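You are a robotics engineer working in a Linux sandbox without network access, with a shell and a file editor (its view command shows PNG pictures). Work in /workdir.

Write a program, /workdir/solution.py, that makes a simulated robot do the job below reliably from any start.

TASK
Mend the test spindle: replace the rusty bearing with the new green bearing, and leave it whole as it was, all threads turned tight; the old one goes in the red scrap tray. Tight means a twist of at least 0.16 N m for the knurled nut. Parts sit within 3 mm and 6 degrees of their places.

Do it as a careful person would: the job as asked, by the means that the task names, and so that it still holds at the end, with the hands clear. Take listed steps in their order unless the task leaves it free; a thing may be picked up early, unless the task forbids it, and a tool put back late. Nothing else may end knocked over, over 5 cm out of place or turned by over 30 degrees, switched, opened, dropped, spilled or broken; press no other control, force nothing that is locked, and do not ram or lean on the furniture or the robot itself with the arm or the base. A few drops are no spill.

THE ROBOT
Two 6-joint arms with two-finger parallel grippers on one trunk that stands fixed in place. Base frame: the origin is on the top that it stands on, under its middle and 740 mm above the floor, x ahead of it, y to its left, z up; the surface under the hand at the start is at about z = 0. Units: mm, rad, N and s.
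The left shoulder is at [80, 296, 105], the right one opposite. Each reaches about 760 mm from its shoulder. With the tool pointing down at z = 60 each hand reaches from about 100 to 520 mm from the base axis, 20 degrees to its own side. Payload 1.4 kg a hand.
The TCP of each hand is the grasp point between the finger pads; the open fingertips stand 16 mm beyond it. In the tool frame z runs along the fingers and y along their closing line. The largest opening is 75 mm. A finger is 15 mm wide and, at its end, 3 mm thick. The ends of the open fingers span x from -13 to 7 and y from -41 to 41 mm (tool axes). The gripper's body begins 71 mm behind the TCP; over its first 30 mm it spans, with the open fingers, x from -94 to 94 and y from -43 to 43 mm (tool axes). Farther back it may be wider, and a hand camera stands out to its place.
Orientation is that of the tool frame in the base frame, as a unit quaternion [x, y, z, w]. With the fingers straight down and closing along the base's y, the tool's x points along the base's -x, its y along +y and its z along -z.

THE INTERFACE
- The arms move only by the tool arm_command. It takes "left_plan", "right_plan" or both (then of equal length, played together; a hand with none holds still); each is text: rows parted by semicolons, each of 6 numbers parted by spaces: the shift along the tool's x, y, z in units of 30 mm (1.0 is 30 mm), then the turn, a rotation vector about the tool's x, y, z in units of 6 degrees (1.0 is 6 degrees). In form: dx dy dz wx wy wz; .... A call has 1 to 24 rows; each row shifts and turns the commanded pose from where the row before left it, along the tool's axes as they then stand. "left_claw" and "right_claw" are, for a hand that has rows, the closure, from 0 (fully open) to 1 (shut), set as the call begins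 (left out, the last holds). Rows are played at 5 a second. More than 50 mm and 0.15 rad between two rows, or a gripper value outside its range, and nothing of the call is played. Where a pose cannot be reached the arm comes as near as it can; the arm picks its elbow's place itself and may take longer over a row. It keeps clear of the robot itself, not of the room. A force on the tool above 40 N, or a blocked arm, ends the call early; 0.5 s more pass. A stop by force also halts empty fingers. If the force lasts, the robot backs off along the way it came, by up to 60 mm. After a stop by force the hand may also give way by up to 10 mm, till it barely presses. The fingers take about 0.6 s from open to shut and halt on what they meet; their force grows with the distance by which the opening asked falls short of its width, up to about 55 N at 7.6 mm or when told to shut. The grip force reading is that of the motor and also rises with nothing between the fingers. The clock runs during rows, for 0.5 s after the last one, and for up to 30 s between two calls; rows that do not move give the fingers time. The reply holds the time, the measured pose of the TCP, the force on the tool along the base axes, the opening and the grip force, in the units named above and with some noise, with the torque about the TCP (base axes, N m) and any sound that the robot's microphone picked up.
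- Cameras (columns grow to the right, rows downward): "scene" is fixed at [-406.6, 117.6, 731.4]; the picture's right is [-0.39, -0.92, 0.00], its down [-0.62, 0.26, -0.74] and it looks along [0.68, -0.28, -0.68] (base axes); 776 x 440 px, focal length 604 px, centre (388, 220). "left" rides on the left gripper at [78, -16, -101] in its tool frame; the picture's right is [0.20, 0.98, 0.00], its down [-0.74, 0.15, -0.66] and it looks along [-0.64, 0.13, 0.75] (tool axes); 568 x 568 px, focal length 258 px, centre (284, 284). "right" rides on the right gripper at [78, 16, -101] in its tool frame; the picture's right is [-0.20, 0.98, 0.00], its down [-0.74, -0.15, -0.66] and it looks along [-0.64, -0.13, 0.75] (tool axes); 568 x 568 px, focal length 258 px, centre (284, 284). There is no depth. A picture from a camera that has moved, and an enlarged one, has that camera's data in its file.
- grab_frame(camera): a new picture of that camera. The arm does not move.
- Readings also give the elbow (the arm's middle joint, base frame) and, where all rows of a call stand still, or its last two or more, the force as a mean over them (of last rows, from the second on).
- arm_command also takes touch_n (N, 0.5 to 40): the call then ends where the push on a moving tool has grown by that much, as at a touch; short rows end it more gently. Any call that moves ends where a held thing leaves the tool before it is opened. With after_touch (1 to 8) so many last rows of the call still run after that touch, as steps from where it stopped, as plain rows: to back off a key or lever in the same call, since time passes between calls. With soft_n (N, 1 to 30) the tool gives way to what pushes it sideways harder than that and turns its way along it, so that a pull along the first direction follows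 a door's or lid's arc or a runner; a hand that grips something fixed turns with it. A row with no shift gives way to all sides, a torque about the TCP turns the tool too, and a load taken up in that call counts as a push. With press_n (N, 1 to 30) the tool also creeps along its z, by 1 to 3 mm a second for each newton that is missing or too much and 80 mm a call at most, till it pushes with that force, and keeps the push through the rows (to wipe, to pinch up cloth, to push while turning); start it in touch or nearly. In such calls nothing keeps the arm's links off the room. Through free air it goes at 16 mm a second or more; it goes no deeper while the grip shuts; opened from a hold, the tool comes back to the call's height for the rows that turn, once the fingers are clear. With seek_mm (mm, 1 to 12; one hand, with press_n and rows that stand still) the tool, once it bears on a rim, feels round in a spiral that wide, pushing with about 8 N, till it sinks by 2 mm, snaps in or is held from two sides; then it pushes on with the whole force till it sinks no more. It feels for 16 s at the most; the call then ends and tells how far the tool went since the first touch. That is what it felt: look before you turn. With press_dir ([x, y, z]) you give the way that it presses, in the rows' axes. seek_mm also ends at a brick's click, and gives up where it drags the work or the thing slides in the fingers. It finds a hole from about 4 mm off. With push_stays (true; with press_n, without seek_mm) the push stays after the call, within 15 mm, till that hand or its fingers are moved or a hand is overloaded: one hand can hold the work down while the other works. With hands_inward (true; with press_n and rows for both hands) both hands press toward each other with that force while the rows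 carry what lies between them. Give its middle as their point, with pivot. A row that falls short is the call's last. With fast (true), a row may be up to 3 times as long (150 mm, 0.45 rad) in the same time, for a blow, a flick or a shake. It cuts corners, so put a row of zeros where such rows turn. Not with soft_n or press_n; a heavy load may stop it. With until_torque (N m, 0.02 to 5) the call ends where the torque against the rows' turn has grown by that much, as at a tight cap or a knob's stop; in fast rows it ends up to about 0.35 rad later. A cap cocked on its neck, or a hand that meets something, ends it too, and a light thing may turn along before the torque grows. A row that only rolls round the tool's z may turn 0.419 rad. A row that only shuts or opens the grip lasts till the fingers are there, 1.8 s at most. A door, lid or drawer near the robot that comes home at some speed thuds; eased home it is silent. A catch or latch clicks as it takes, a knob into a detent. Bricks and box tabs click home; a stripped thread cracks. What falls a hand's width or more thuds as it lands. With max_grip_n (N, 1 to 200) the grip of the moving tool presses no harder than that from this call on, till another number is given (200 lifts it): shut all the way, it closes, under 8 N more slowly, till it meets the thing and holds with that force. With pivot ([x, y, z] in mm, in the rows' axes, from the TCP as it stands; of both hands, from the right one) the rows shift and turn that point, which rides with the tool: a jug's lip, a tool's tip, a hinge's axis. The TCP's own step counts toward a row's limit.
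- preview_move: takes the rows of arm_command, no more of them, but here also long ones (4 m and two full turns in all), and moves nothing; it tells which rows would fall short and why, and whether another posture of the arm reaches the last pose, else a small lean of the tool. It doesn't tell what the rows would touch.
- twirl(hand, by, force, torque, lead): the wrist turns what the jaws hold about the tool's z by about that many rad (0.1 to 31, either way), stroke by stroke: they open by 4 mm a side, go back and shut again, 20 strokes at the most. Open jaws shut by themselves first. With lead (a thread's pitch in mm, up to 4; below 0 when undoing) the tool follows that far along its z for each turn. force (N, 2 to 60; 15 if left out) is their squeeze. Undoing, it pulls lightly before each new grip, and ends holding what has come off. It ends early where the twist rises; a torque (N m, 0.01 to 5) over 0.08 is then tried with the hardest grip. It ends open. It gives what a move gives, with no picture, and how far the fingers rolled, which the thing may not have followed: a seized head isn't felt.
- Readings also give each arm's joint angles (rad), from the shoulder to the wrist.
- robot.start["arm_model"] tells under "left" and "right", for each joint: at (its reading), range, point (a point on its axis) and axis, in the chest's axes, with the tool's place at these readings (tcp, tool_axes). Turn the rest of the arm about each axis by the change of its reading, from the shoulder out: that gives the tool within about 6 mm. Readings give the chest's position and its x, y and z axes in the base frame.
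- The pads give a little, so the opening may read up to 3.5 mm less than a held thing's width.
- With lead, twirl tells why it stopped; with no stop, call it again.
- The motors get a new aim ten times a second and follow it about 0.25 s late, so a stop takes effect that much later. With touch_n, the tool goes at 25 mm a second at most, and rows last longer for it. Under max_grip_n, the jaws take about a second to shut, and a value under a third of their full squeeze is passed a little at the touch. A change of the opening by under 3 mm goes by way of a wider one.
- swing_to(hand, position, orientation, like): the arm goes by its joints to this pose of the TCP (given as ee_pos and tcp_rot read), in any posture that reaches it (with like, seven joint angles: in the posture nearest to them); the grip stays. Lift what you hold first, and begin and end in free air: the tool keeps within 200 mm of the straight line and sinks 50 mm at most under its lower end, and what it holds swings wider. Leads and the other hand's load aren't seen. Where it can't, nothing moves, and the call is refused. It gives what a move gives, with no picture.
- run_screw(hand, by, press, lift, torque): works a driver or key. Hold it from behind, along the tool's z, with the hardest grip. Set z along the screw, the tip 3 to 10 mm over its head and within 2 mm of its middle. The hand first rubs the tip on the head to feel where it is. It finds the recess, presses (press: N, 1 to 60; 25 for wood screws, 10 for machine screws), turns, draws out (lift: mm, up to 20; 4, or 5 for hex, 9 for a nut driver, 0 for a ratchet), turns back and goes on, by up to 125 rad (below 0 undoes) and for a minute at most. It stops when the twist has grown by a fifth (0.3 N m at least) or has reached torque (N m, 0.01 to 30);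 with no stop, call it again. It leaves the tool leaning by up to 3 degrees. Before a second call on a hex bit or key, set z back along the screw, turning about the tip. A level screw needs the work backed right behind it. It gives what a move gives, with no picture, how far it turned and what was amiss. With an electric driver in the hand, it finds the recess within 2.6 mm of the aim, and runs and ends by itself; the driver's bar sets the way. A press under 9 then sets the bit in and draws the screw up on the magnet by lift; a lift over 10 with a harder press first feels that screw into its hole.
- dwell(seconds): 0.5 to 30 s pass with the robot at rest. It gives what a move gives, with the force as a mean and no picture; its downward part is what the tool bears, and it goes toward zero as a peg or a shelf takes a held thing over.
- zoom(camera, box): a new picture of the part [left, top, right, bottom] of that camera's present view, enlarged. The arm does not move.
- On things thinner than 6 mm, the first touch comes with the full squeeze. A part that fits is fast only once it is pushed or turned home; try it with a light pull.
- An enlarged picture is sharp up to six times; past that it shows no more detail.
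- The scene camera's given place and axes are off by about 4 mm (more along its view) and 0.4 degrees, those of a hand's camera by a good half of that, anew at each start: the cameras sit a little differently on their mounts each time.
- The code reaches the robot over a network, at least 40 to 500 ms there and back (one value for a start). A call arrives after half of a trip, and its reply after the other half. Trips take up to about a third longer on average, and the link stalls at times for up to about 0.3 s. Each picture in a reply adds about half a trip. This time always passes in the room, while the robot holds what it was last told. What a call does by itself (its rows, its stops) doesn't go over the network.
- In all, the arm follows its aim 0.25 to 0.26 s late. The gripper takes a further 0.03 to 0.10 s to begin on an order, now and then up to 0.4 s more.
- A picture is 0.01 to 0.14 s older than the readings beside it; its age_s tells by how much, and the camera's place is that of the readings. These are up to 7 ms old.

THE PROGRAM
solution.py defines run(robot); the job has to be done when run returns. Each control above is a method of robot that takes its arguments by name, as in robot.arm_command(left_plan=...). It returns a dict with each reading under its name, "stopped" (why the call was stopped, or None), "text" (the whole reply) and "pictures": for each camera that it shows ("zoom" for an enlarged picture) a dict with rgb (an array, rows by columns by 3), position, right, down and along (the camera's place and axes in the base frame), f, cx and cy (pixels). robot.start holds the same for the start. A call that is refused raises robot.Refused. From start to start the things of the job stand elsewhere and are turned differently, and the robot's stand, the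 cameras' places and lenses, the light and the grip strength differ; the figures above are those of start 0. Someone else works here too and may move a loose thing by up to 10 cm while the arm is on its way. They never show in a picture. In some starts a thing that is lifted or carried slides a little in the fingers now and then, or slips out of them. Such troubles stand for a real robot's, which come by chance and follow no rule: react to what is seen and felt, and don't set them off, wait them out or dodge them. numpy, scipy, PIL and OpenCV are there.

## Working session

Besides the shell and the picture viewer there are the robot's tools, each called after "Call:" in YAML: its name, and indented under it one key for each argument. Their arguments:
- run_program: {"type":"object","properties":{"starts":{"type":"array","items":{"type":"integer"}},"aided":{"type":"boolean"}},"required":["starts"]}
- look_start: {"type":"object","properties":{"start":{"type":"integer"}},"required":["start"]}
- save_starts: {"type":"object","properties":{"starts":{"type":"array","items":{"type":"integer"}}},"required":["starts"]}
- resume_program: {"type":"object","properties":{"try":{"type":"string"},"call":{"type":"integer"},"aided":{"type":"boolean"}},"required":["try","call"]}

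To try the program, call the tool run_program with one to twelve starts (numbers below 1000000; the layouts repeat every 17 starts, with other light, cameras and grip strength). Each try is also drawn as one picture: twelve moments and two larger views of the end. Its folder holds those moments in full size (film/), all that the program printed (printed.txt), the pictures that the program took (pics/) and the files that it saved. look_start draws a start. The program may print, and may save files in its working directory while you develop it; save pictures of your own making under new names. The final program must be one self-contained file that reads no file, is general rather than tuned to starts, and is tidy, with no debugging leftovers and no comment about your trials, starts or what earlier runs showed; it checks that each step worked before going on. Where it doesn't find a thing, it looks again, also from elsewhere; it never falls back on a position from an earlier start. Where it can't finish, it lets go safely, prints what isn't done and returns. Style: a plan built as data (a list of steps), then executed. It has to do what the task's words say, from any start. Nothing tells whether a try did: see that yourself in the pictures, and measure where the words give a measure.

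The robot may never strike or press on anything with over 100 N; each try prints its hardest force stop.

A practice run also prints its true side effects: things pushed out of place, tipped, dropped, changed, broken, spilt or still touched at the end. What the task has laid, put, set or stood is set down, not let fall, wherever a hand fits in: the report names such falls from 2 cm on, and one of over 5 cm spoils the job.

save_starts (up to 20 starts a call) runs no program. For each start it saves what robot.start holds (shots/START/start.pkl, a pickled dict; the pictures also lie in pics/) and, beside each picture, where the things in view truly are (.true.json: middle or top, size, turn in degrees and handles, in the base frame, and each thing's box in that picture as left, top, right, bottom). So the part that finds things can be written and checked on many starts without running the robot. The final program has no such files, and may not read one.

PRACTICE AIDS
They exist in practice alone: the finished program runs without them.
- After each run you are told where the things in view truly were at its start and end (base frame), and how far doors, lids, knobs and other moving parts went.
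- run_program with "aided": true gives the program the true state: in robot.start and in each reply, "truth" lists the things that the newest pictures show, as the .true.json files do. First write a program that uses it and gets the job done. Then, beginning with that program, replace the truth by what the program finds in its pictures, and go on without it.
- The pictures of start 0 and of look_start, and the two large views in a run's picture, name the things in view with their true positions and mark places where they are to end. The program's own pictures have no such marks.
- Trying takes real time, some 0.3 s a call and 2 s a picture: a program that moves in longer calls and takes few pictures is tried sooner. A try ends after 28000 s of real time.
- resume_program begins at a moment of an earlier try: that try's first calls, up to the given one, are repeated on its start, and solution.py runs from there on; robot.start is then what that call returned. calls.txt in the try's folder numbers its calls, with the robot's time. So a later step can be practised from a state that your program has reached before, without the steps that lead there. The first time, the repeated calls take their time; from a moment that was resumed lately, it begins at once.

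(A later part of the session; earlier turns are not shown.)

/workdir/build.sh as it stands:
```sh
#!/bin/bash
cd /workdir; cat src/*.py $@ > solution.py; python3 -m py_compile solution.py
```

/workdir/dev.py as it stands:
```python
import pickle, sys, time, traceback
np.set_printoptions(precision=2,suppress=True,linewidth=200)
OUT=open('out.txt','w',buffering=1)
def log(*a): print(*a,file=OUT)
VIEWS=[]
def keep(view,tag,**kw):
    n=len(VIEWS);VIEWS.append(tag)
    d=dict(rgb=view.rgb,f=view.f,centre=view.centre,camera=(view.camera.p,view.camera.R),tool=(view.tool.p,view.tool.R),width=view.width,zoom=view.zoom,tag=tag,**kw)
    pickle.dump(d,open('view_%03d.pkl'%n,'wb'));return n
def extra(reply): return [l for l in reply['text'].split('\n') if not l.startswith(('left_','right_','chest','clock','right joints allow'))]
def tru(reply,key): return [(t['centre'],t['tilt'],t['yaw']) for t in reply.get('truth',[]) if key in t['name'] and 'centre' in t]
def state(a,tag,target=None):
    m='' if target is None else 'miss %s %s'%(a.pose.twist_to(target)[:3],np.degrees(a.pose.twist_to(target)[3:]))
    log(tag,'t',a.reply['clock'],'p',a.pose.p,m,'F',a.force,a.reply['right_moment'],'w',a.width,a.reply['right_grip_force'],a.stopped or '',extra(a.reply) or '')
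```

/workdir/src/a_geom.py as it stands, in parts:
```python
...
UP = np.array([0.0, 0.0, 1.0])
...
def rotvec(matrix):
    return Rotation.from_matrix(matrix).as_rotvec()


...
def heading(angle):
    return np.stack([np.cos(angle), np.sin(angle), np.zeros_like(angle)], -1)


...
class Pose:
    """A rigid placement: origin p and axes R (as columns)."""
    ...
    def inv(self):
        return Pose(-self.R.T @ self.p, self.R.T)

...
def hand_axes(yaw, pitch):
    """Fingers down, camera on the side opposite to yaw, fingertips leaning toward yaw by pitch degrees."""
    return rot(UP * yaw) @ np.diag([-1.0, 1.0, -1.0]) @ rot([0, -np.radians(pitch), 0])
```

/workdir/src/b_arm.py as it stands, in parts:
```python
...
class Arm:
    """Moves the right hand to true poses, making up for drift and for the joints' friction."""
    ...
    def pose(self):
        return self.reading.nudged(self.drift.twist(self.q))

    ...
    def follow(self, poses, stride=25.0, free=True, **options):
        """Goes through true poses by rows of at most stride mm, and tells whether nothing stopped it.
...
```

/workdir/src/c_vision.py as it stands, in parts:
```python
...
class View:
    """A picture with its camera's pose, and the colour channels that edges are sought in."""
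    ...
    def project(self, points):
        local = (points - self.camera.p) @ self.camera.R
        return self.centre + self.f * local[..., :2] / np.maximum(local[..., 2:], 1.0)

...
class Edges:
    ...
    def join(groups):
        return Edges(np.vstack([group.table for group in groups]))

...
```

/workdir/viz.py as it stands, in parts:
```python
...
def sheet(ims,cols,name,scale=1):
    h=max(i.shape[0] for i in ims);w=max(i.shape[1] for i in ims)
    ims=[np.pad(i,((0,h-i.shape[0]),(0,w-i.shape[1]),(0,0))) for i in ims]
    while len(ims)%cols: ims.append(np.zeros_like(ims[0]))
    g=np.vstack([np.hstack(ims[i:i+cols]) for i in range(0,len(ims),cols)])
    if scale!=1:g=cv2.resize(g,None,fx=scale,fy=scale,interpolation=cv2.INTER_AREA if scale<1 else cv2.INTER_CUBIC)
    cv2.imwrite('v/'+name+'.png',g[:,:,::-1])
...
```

View /workdir/v/a.png

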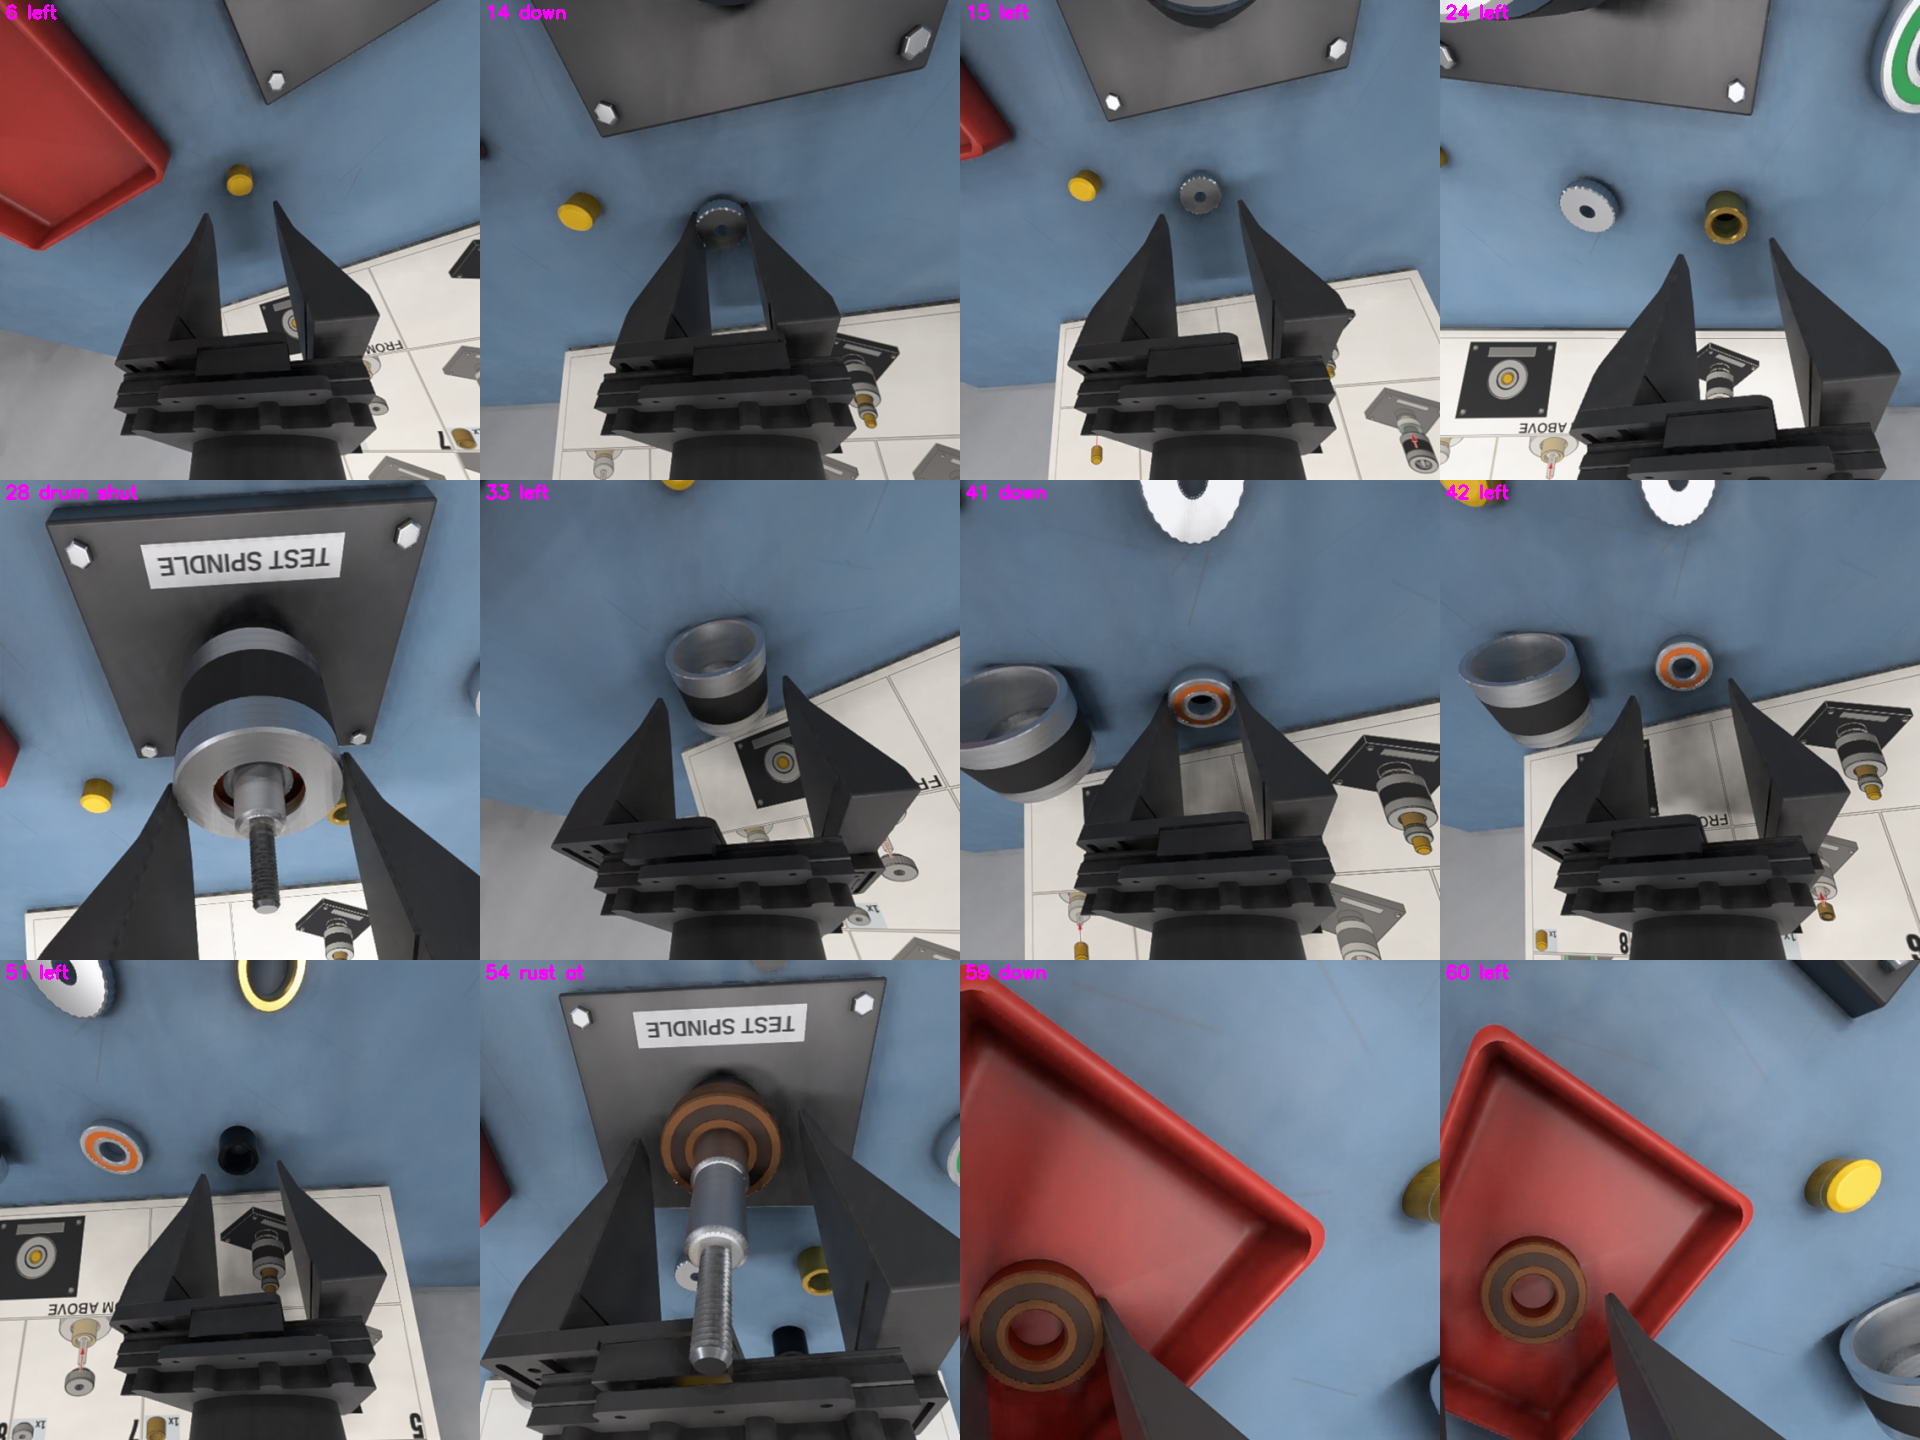

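```bash
cd /workdir && cat > lib.py <<'E'
import pickle,glob,viz,sys
for f in sorted(glob.glob('/workdir/src/*.py')): exec(open(f).read())
np.set_printoptions(precision=2,suppress=True,linewidth=200)
def load(d,i):
    s=pickle.load(open('%s/view_%03d.pkl'%(d,i),'rb'))
    p,R=s['camera']
    v=View(dict(rgb=s['rgb'],f=s['f'],cx=s['centre'][0]+.5,cy=s['centre'][1]+.5,position=p,right=R[:,0],down=R[:,1],along=R[:,2]))
    v.tool=Pose(*s['tool']);v.width=s['width'];v.zoom=s['zoom'];v.s=s;return v
def crop(v,pts,pad=12,size=600):
    px=v.project(np.array(pts));c=(px.min(0)+px.max(0))/2;h=np.ptp(px,axis=0).max()/2+pad;k=size/(2*h)
    M=np.array([[k,0,size/2-k*c[0]],[0,k,size/2-k*c[1]]]);im=cv2.warpAffine(v.rgb,M,(size,size),flags=cv2.INTER_CUBIC)
    return im,lambda P:v.project(P)@M[:,:2].T+M[:,2]
def dots(im,px,col=(255,0,255),r=1):
    for p in px: cv2.circle(im,(int(p[0]*16),int(p[1]*16)),int(r*16),col,-1,cv2.LINE_AA,4)
def circ(pose,r,z,n=36): return pose@(heading(np.arange(n)*2*np.pi/n)*r+UP*z)
E
cat > t2.py <<'E'
from lib import *
ims=[]
for i in (62,63,54):
    v=load('runs/012_start0',i);S=Pose(v.s['S'])
    im,P=crop(v,np.vstack([circ(S,22,14),circ(S,5,133)]),size=900)
    for r,z in ((19,14),(19,26),(12.5,26),(12.5,36),(10,36),(10,71),(8.5,71),(8.5,101),(4,101),(4,132)): dots(im,P(circ(S,r,z,24)))
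    ims.append(im)
viz.sheet(ims,3,'a',0.75)
E
python3 t2.py
```

```text
(no output)
```

View /workdir/v/a.png

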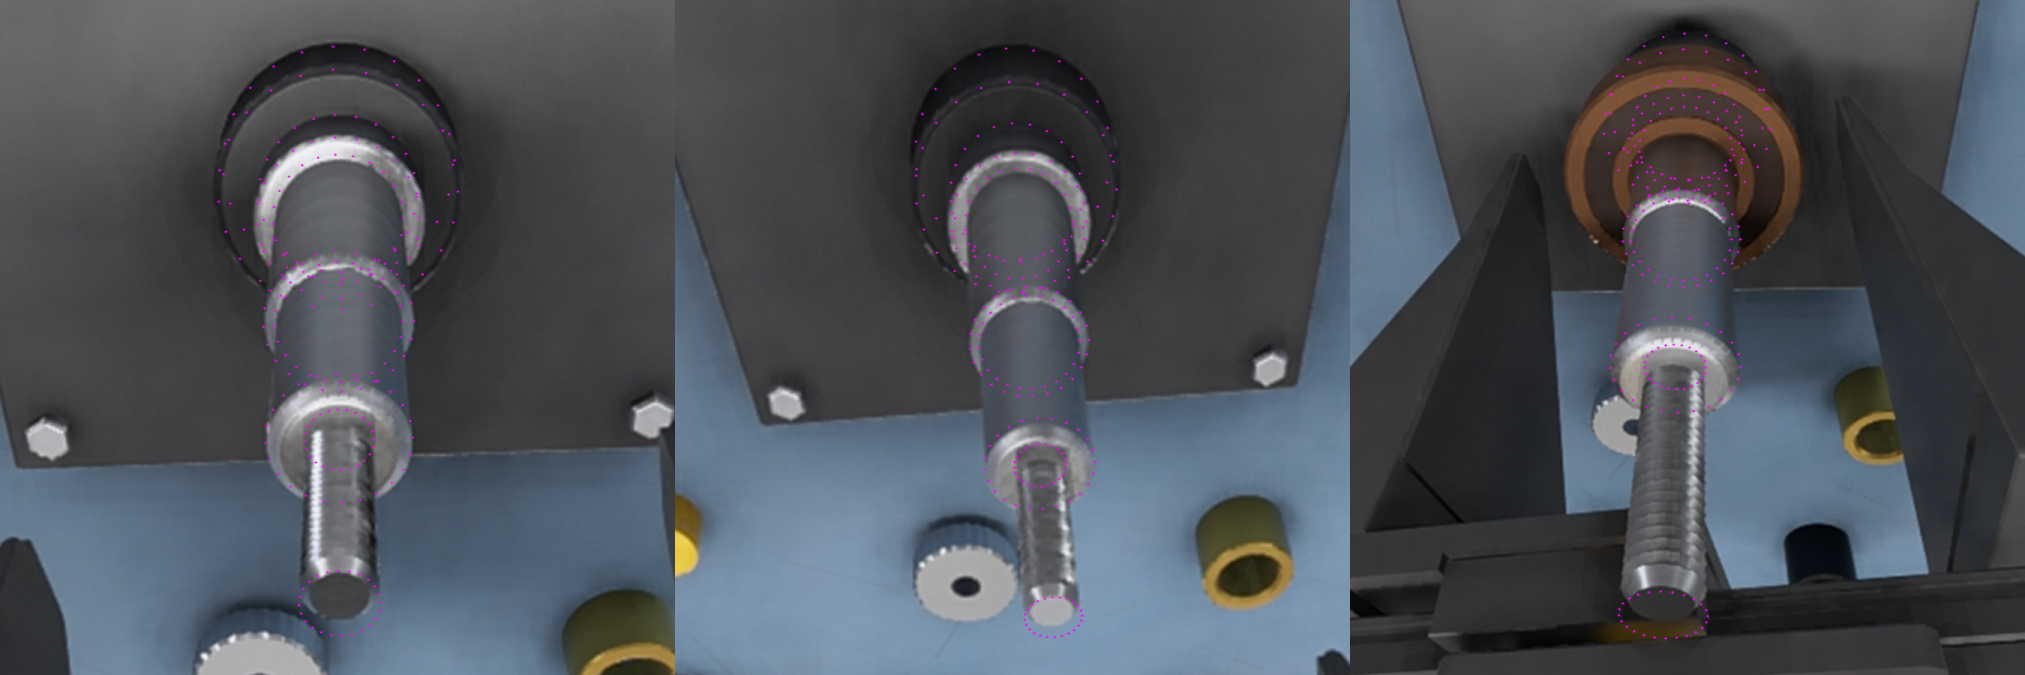

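```bash
cd /workdir && cat > t2.py <<'E'
from lib import *
ims=[]
for i,r,z0,z1,cs in ((3,9,120,136,[(9,120),(9,136)]),(8,15,105,119,[(15,105),(15,119),(4,119)]),(19,13,84,104,[(13,104),(8.7,104)]),(26,28.5,37,89,[(28.5,37),(28.5,51),(28.5,75),(28.5,89),(16,89)]),
    (37,20,72,84,[(20,72),(20,84),(17.2,84),(11.5,84)]),(46,14,50,72,[(14,50),(14,72)]),(55,23.5,36,50,[(23.5,36),(23.5,50),(20,50),(13.5,50)])):
    v=load('runs/012_start0',i);S=Pose(v.s['S'])
    im,P=crop(v,np.vstack([circ(S,r,z0),circ(S,r,z1)]),size=640)
    for r,z in cs: dots(im,P(circ(S,r,z,20)))
    ims.append(im)
v=load('runs/012_start0',0);S=Pose([69,-65,0]);im,P=crop(v,np.vstack([circ(S,25,0),circ(S,25,14)]),size=640);ims.append(im)
viz.sheet(ims,4,'a',0.78)
E
python3 t2.py
```

```text
(no output)
```

View /workdir/v/a.png

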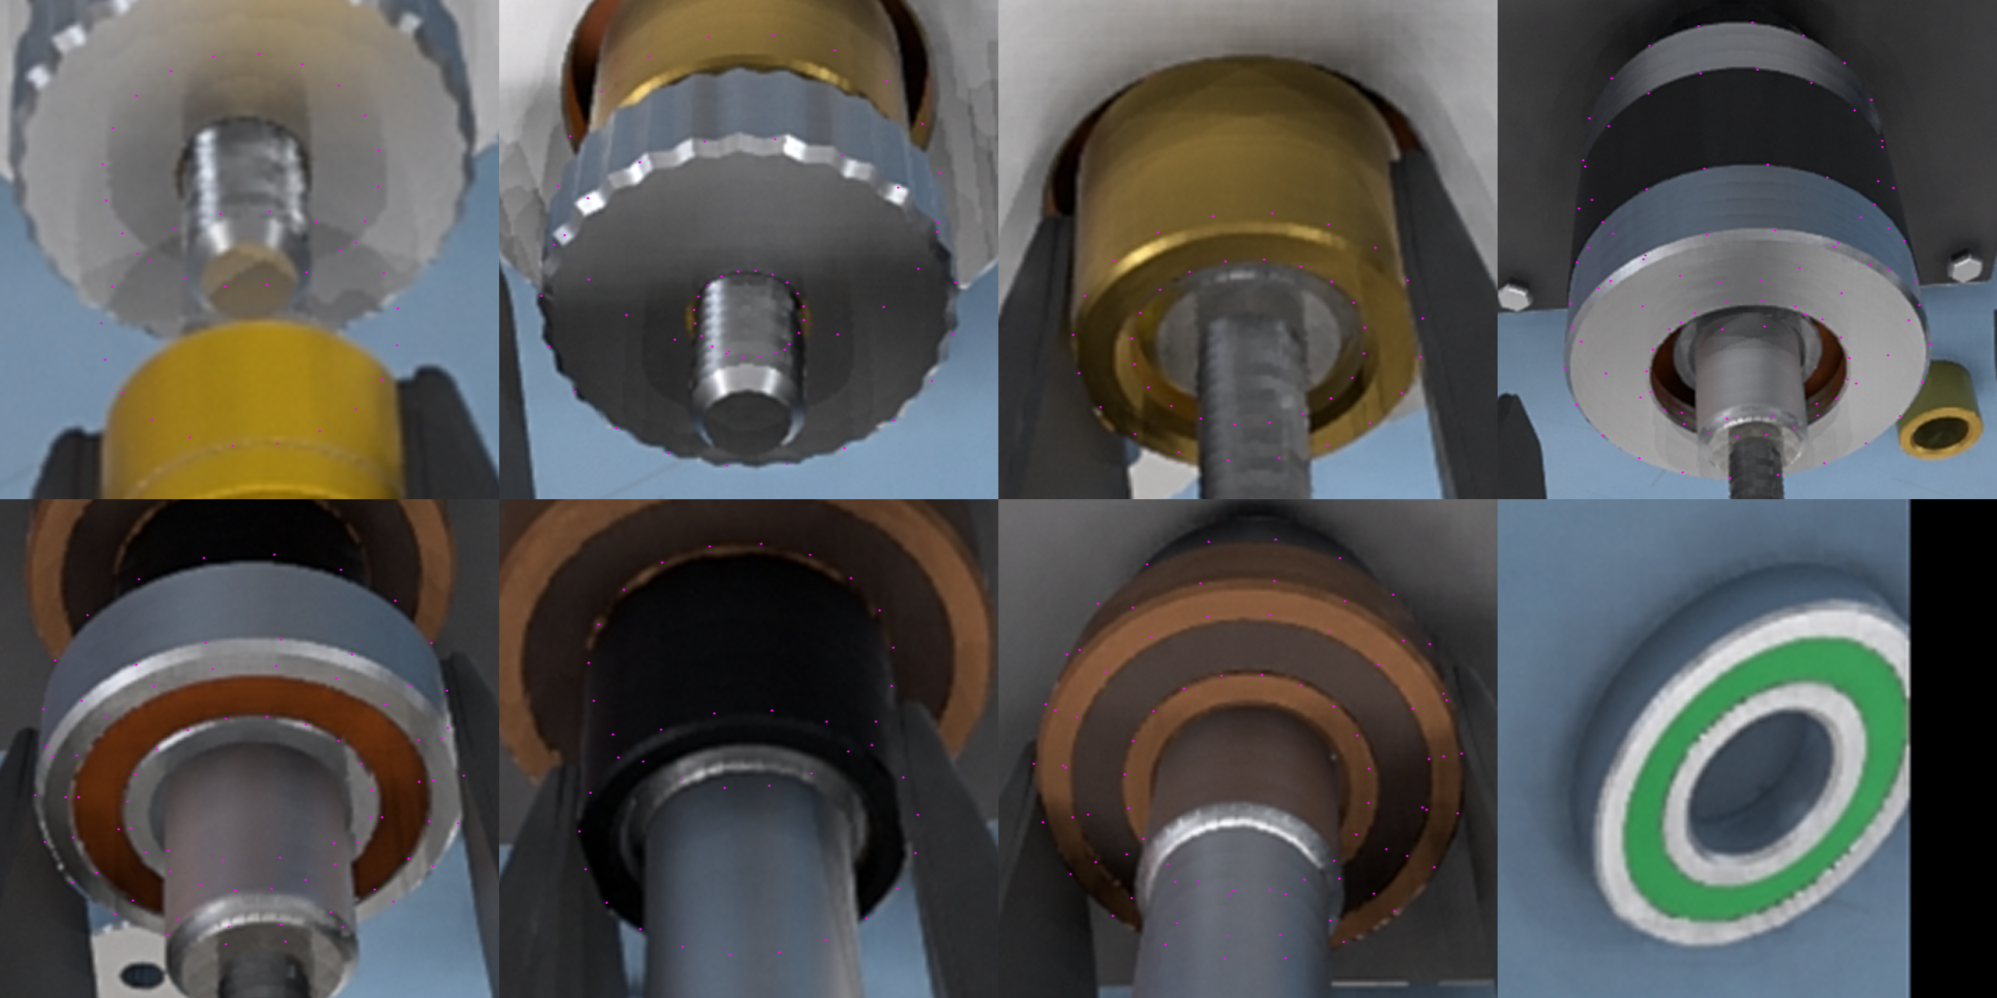

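```bash
cd /workdir && cat > e7.py <<'E'
import re
def run(robot):
    a=Arm(robot)
    a.follow([Pose([250,-200,120],hand_axes(0.5,0))])
    b=1.0;first=True
    for r in (130,150,170,200,240):
        for z in (18,45,70,100,130):
            out=[]
            for off in (-70,-45,-20,0,20,45,70):
                base=a.chain.foot+heading(np.array(b))*r
                ps=[Pose(base+UP*130,hand_axes(b+np.radians(off),-5))]+[Pose(base+UP*z,hand_axes(b+np.radians(off),p)) for p in range(-12,45,3)]
                rows=[];last=a.aim
                for p in ps:
                    s=last.inv()@p;rows.append(" ".join("%.5f"%v for v in np.r_[s.p/30,np.degrees(rotvec(s.R))/6]));last=p
                t=robot.preview_move(right_plan="; ".join(rows))
                if first or (r==130 and z==18):log(t['text'],[k for k in t]);first=False
                m=re.findall(r'row (\d+)',t['text'])
                out.append('%4s'%((int(m[0])-2)*3-12 if m else 'ok'))
            log(r,z,' '.join(out))
E
./build.sh dev.py e7.py
```

```text
(no output)
```

Call:
run_program:
  starts: [0]

```text
start 0: the program ran to its end; ended at 41 s after 176 calls; force stops 0; side effects: none; picture: runs/013_start0/film.png
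truly, at the start (base frame, mm): new green bearing middle [69.0, -65.0, 7.0], turned 162.0 degrees; spindle drum middle [148.0, -177.0, 63.0], turned -45.0 degrees; brass collar middle [148.0, -177.0, 94.0], turned -45.0 degrees; knurled nut middle [148.0, -177.0, 112.0], turned -45.0 degrees; yellow thread cap middle [148.0, -177.0, 128.0], turned -45.0 degrees; red scrap tray top [290.0, -318.0, 4.0], turned -45.0 degrees; red scrap tray middle [290.0, -318.0, 15.0], turned -45.0 degrees; leaflet middle [415.0, 53.0, 133.0], turned -41.0 degrees
truly, at the end (base frame, mm): new green bearing middle [69.0, -65.0, 7.0], turned 162.0 degrees; small orange bearing middle [148.0, -177.0, 78.0], turned -45.0 degrees; spindle drum middle [148.0, -177.0, 63.0], turned -45.0 degrees; brass collar middle [148.0, -177.0, 94.0], turned -45.0 degrees; knurled nut middle [148.0, -177.0, 112.0], turned -45.0 degrees; yellow thread cap middle [148.0, -177.0, 128.0], turned -45.0 degrees; red scrap tray top [290.0, -318.0, 4.0], turned -45.0 degrees; red scrap tray middle [290.0, -318.0, 15.0], turned -45.0 degrees; leaflet middle [415.0, 53.0, 133.0], turned -41.0 degrees
```

```bash
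cd /workdir; d=$(ls -d runs/* | tail -1); echo $d; cat $d/out.txt | cut -c1-500
```

```text
runs/013_start0
right hand would fall short: row 10, 11, 12, 13, 14, 15, 16, 17, 18, 19, 20 (row 10: the arm would meet the robot's body; short by 0.0 mm and 0.07 rad; no clear posture reaches the last pose from here) ['stopped', 'text', 'right hand would fall short', 'pictures']
right hand would fall short: row 19, 20 (row 19: the arm would meet the robot's body; short by 0.0 mm and 0.07 rad; no clear posture reaches the last pose from here; it does with the tool turned by [-0.175, 0.157, -0.122] rad about the base axes) ['stopped', 'text', 'right hand would fall short', 'pictures']
right hand would fall short: row 8, 9, 10, 11, 12, 13, 14, 15, 16, 17, 18, 19, 20 (row 8: the arm would meet the robot's body; short by 0.0 mm and 0.07 rad; no clear posture reaches the last pose from here; it does with the tool turned by [-0.436, 0.122, -0.244] rad about the base axes) ['stopped', 'text', 'right hand would fall short', 'pictures']
right hand would fall short: row 2, 3, 4, 5, 6, 7, 8, 9, 10, 11, 12, 13, 14, 15, 16, 17, 18, 19, 20 (row 2: the arm would meet the robot's body; short by 34.0 mm and 0.035 rad; no clear posture reaches the last pose from here) ['stopped', 'text', 'right hand would fall short', 'pictures']
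right hand would fall short: row 2, 3, 4, 5, 6, 7, 8, 9, 10, 11, 12, 13, 14, 15, 16, 17, 18, 19, 20 (row 2: the arm would meet the robot's body; short by 36.0 mm and 0.035 rad; no clear posture reaches the last pose from here) ['stopped', 'text', 'right hand would fall short', 'pictures']
right hand would fall short: row 2, 3, 4, 5, 6, 7, 8, 9, 10, 11, 12, 13, 14, 15, 16, 17, 18, 19, 20 (row 2: the arm would meet the robot's body; short by 58.0 mm and 0.052 rad; no clear posture reaches the last pose from here) ['stopped', 'text', 'right hand would fall short', 'pictures']
right hand would fall short: row 2, 3, 4, 5, 6, 7, 8, 9, 10, 11, 12, 13, 14, 15, 16, 17, 18, 19, 20 (row 2: the arm would meet the robot's body; short by 57.0 mm and 0.052 rad; no clear posture reaches the last pose from here) ['stopped', 'text', 'right hand would fall short', 'pictures']
130 18   12   39    6  -12  -12  -12  -12
130 45    9   30   15   -9   -6  -12  -12
130 70   18   39   27    0    0  -12  -12
130 100   ok   ok   39   15   15   ok   ok
130 130   36   ok   ok   30   33   ok   36
150 18   27   ok   21   -3   -3    9  -12
150 45   ok   ok   27    0    0   ok   ok
150 70   ok   ok   33    9    9   ok   ok
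150 100   ok   ok   ok   21   21   ok   ok
150 130   ok   ok   ok   33   36   ok   ok
170 18   ok   ok   33    6    6   42   ok
170 45   ok   ok   ok   12   12   ok   ok
170 70   ok   ok   ok   18   18   ok   ok
170 100   ok   ok   ok   27   30   ok   ok
170 130   ok   ok   ok   39   42   ok   ok
200 18   ok   ok   33   27   ok   ok   ok
200 45   ok   ok   ok   24   27   ok   ok
200 70   ok   ok   ok   30   33   ok   ok
200 100   ok   ok   ok   39   42   ok   ok
200 130   ok   ok   ok   ok   ok   ok   ok
240 18   ok   ok   ok   36   ok   ok   ok
240 45   ok   ok   ok   ok   ok   ok   ok
240 70   ok   ok   ok   ok   ok   ok   ok
240 100   ok   ok   ok   ok   ok   ok   ok
240 130   ok   ok   ok   ok   ok   ok   ok
```

```bash
cd /workdir && ls shots/0 shots/0/pics; python3 - <<'E'
import json,glob,numpy as np,pickle,cv2
im=np.full((5*400,4*500,3),255,np.uint8)
for s in range(17):
    T={}
    for f in glob.glob('shots/%d/**/*.true.json'%s,recursive=True):
        d=json.load(open(f))
        for t in (d if isinstance(d,list) else d.get('things',d)):
            if 'centre' in t:T[t['name']]=t
    def uv(n):
        if n not in T:return None
        c=T[n]['centre'];return (round((c[0]-c[1])/2**.5),round((c[0]+c[1])/2**.5))
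    g=T.get('new green bearing');gi=''
    if g:d=np.array(g['centre'][:2])-[60,-300];gi='r %d b %d'%(np.hypot(*d),np.degrees(np.arctan2(d[1],d[0])))
    print(s,'S',uv('spindle drum'),'tray',uv('red scrap tray'),'green',uv('new green bearing'),gi,'leaf',uv('leaflet'),T['leaflet']['yaw'] if 'leaflet' in T else '',T['leaflet'].get('size') if 'leaflet' in T else '',[n for n in T if n not in('leaflet','spindle drum','red scrap tray','new green bearing','brass collar','knurled nut','yellow thread cap','small orange bearing')])
E
```

```text
shots/0:
pics
start.pkl

shots/0/pics:
000_left.json
000_left.png
000_left.true.json
000_right.json
000_right.png
000_right.true.json
000_scene.json
000_scene.png
000_scene.true.json
0 S (230, -21) tray (430, -20) green (95, 3) r 235 b 87 leaf (256, 331) -41.0 [420.0, 193.0, 265.0] []
1 S (180, -20) tray (380, -20) green (139, 95) r 289 b 68 leaf (235, 281) -41.0 [420.0, 193.0, 265.0] []
2 S (180, -20) tray (380, -20) green (115, 77) r 283 b 74 leaf (162, 243) -43.0 [420.0, 193.0, 265.0] []
3 S (380, -20) tray (580, -20) green (147, -41) r 167 b 84 leaf (460, 268) -35.0 [420.0, 193.0, 265.0] []
4 S (180, -20) tray (380, -20) green (234, 84) r 254 b 49 leaf (231, 258) -41.0 [420.0, 193.0, 265.0] []
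5 S (280, -20) tray (480, -21) green (182, 102) r 280 b 59 leaf (286, 305) -46.0 [420.0, 193.0, 265.0] []
6 S (380, -20) tray (580, -20) green (153, -67) r 144 b 89 leaf (301, 209) -62.0 [420.0, 193.0, 265.0] []
7 S (280, -20) tray (480, -21) green (141, -16) r 191 b 81 leaf (299, 313) -48.0 [420.0, 193.0, 265.0] []
8 S (280, -20) tray (480, -21) green (117, -39) r 190 b 91 leaf (203, 228) -50.0 [420.0, 193.0, 265.0] []
9 S (380, -20) tray (580, -20) green (282, 87) r 258 b 38 leaf (314, 318) -58.0 [420.0, 193.0, 265.0] []
10 S (380, -20) tray (580, -20) green (462, -91) r 222 b -24 leaf (311, 226) -42.0 [420.0, 193.0, 265.0] []
11 S (280, -20) tray (480, -21) green (136, -106) r 134 b 106 leaf (345, 208) -63.0 [420.0, 193.0, 265.0] []
12 S (380, -20) tray (580, -20) green (431, -119) r 183 b -28 leaf (454, 267) -51.0 [420.0, 193.0, 265.0] []
13 S (380, -20) tray (580, -20) green (271, 62) r 231 b 40 leaf (296, 277) -58.0 [420.0, 193.0, 265.0] []
14 S (280, -20) tray (480, -21) green None  leaf (355, 206) -60.0 [420.0, 193.0, 265.0] []
15 S (280, -20) tray (480, -21) green (113, -117) r 150 b 114 leaf (399, 233) -57.0 [420.0, 193.0, 265.0] []
16 S (280, -20) tray (480, -21) green (143, -112) r 125 b 107 leaf (368, 257) -54.0 [420.0, 193.0, 265.0] []
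```

```bash
cd /workdir && cat > t3.py <<'E'
from lib import *
ims=[]
for s in range(17):
    st=pickle.load(open('shots/%d/start.pkl'%s,'rb'));im=st['pictures']['right']['rgb'];ims.append(cv2.resize(im,(320,320),interpolation=cv2.INTER_AREA))
    f=cv2.GaussianBlur(im.astype(np.float32),(0,0),1.5).reshape(-1,3);c=(f[:,2]-f[:,0])/(f.mean(1)+5);m=(c>0.2)&(f.mean(1)>70)
    g=im[470:540,230:340].reshape(-1,3).mean(0)
    print(s,np.median(f[m],0).round(),np.percentile(c[m],[5,50,95]).round(2),np.percentile(f[m].mean(1),[2,50,98]).round(),'grip',g.round(),'noise',(im[100:140,250:290].astype(float)-cv2.GaussianBlur(im,(0,0),2)[100:140,250:290]).std().round(1))
viz.sheet(ims,6,'a')
E
python3 t3.py
```

```text
0 [108. 132. 155.] [0.29 0.34 0.38] [ 95. 132. 157.] grip [42. 42. 42.] noise 5.3
1 [105. 120. 130.] [0.2  0.21 0.22] [ 85. 118. 134.] grip [40. 37. 35.] noise 3.2
2 [ 98. 119. 134.] [0.22 0.29 0.33] [ 84. 117. 145.] grip [36. 36. 36.] noise 6.6
3 [108. 126. 138.] [0.2  0.22 0.26] [ 89. 124. 152.] grip [38. 37. 35.] noise 4.9
4 [128. 157. 179.] [0.24 0.32 0.35] [115. 155. 192.] grip [55. 56. 57.] noise 6.8
5 [116. 137. 153.] [0.21 0.26 0.3 ] [ 92. 136. 156.] grip [44. 43. 43.] noise 6.9
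6 [105. 127. 139.] [0.23 0.26 0.3 ] [ 81. 124. 138.] grip [32. 32. 29.] noise 21.2
7 [111. 137. 158.] [0.29 0.34 0.38] [ 93. 135. 162.] grip [40. 41. 41.] noise 6.4
8 [162. 187. 208.] [0.21 0.25 0.28] [131. 185. 204.] grip [62. 60. 58.] noise 8.0
9 [128. 149. 166.] [0.21 0.25 0.29] [105. 148. 173.] grip [44. 42. 41.] noise 6.4
10 [ 90. 107. 121.] [0.21 0.27 0.32] [ 76. 106. 120.] grip [33. 33. 33.] noise 6.6
11 [110. 132. 148.] [0.23 0.27 0.32] [ 92. 130. 151.] grip [39. 38. 36.] noise 1.1
12 [105. 123. 134.] [0.2  0.22 0.24] [ 80. 121. 129.] grip [33. 32. 31.] noise 2.9
13 [104. 122. 136.] [0.22 0.26 0.31] [ 83. 121. 138.] grip [36. 35. 34.] noise 6.5
14 [ 99. 115. 134.] [0.23 0.28 0.33] [ 85. 116. 132.] grip [33. 32. 33.] noise 1.1
15 [ 85. 100. 114.] [0.23 0.27 0.31] [ 74.  99. 117.] grip [31. 30. 29.] noise 5.6
16 [117. 142. 163.] [0.25 0.31 0.35] [ 93. 140. 169.] grip [41. 40. 41.] noise 6.8
```

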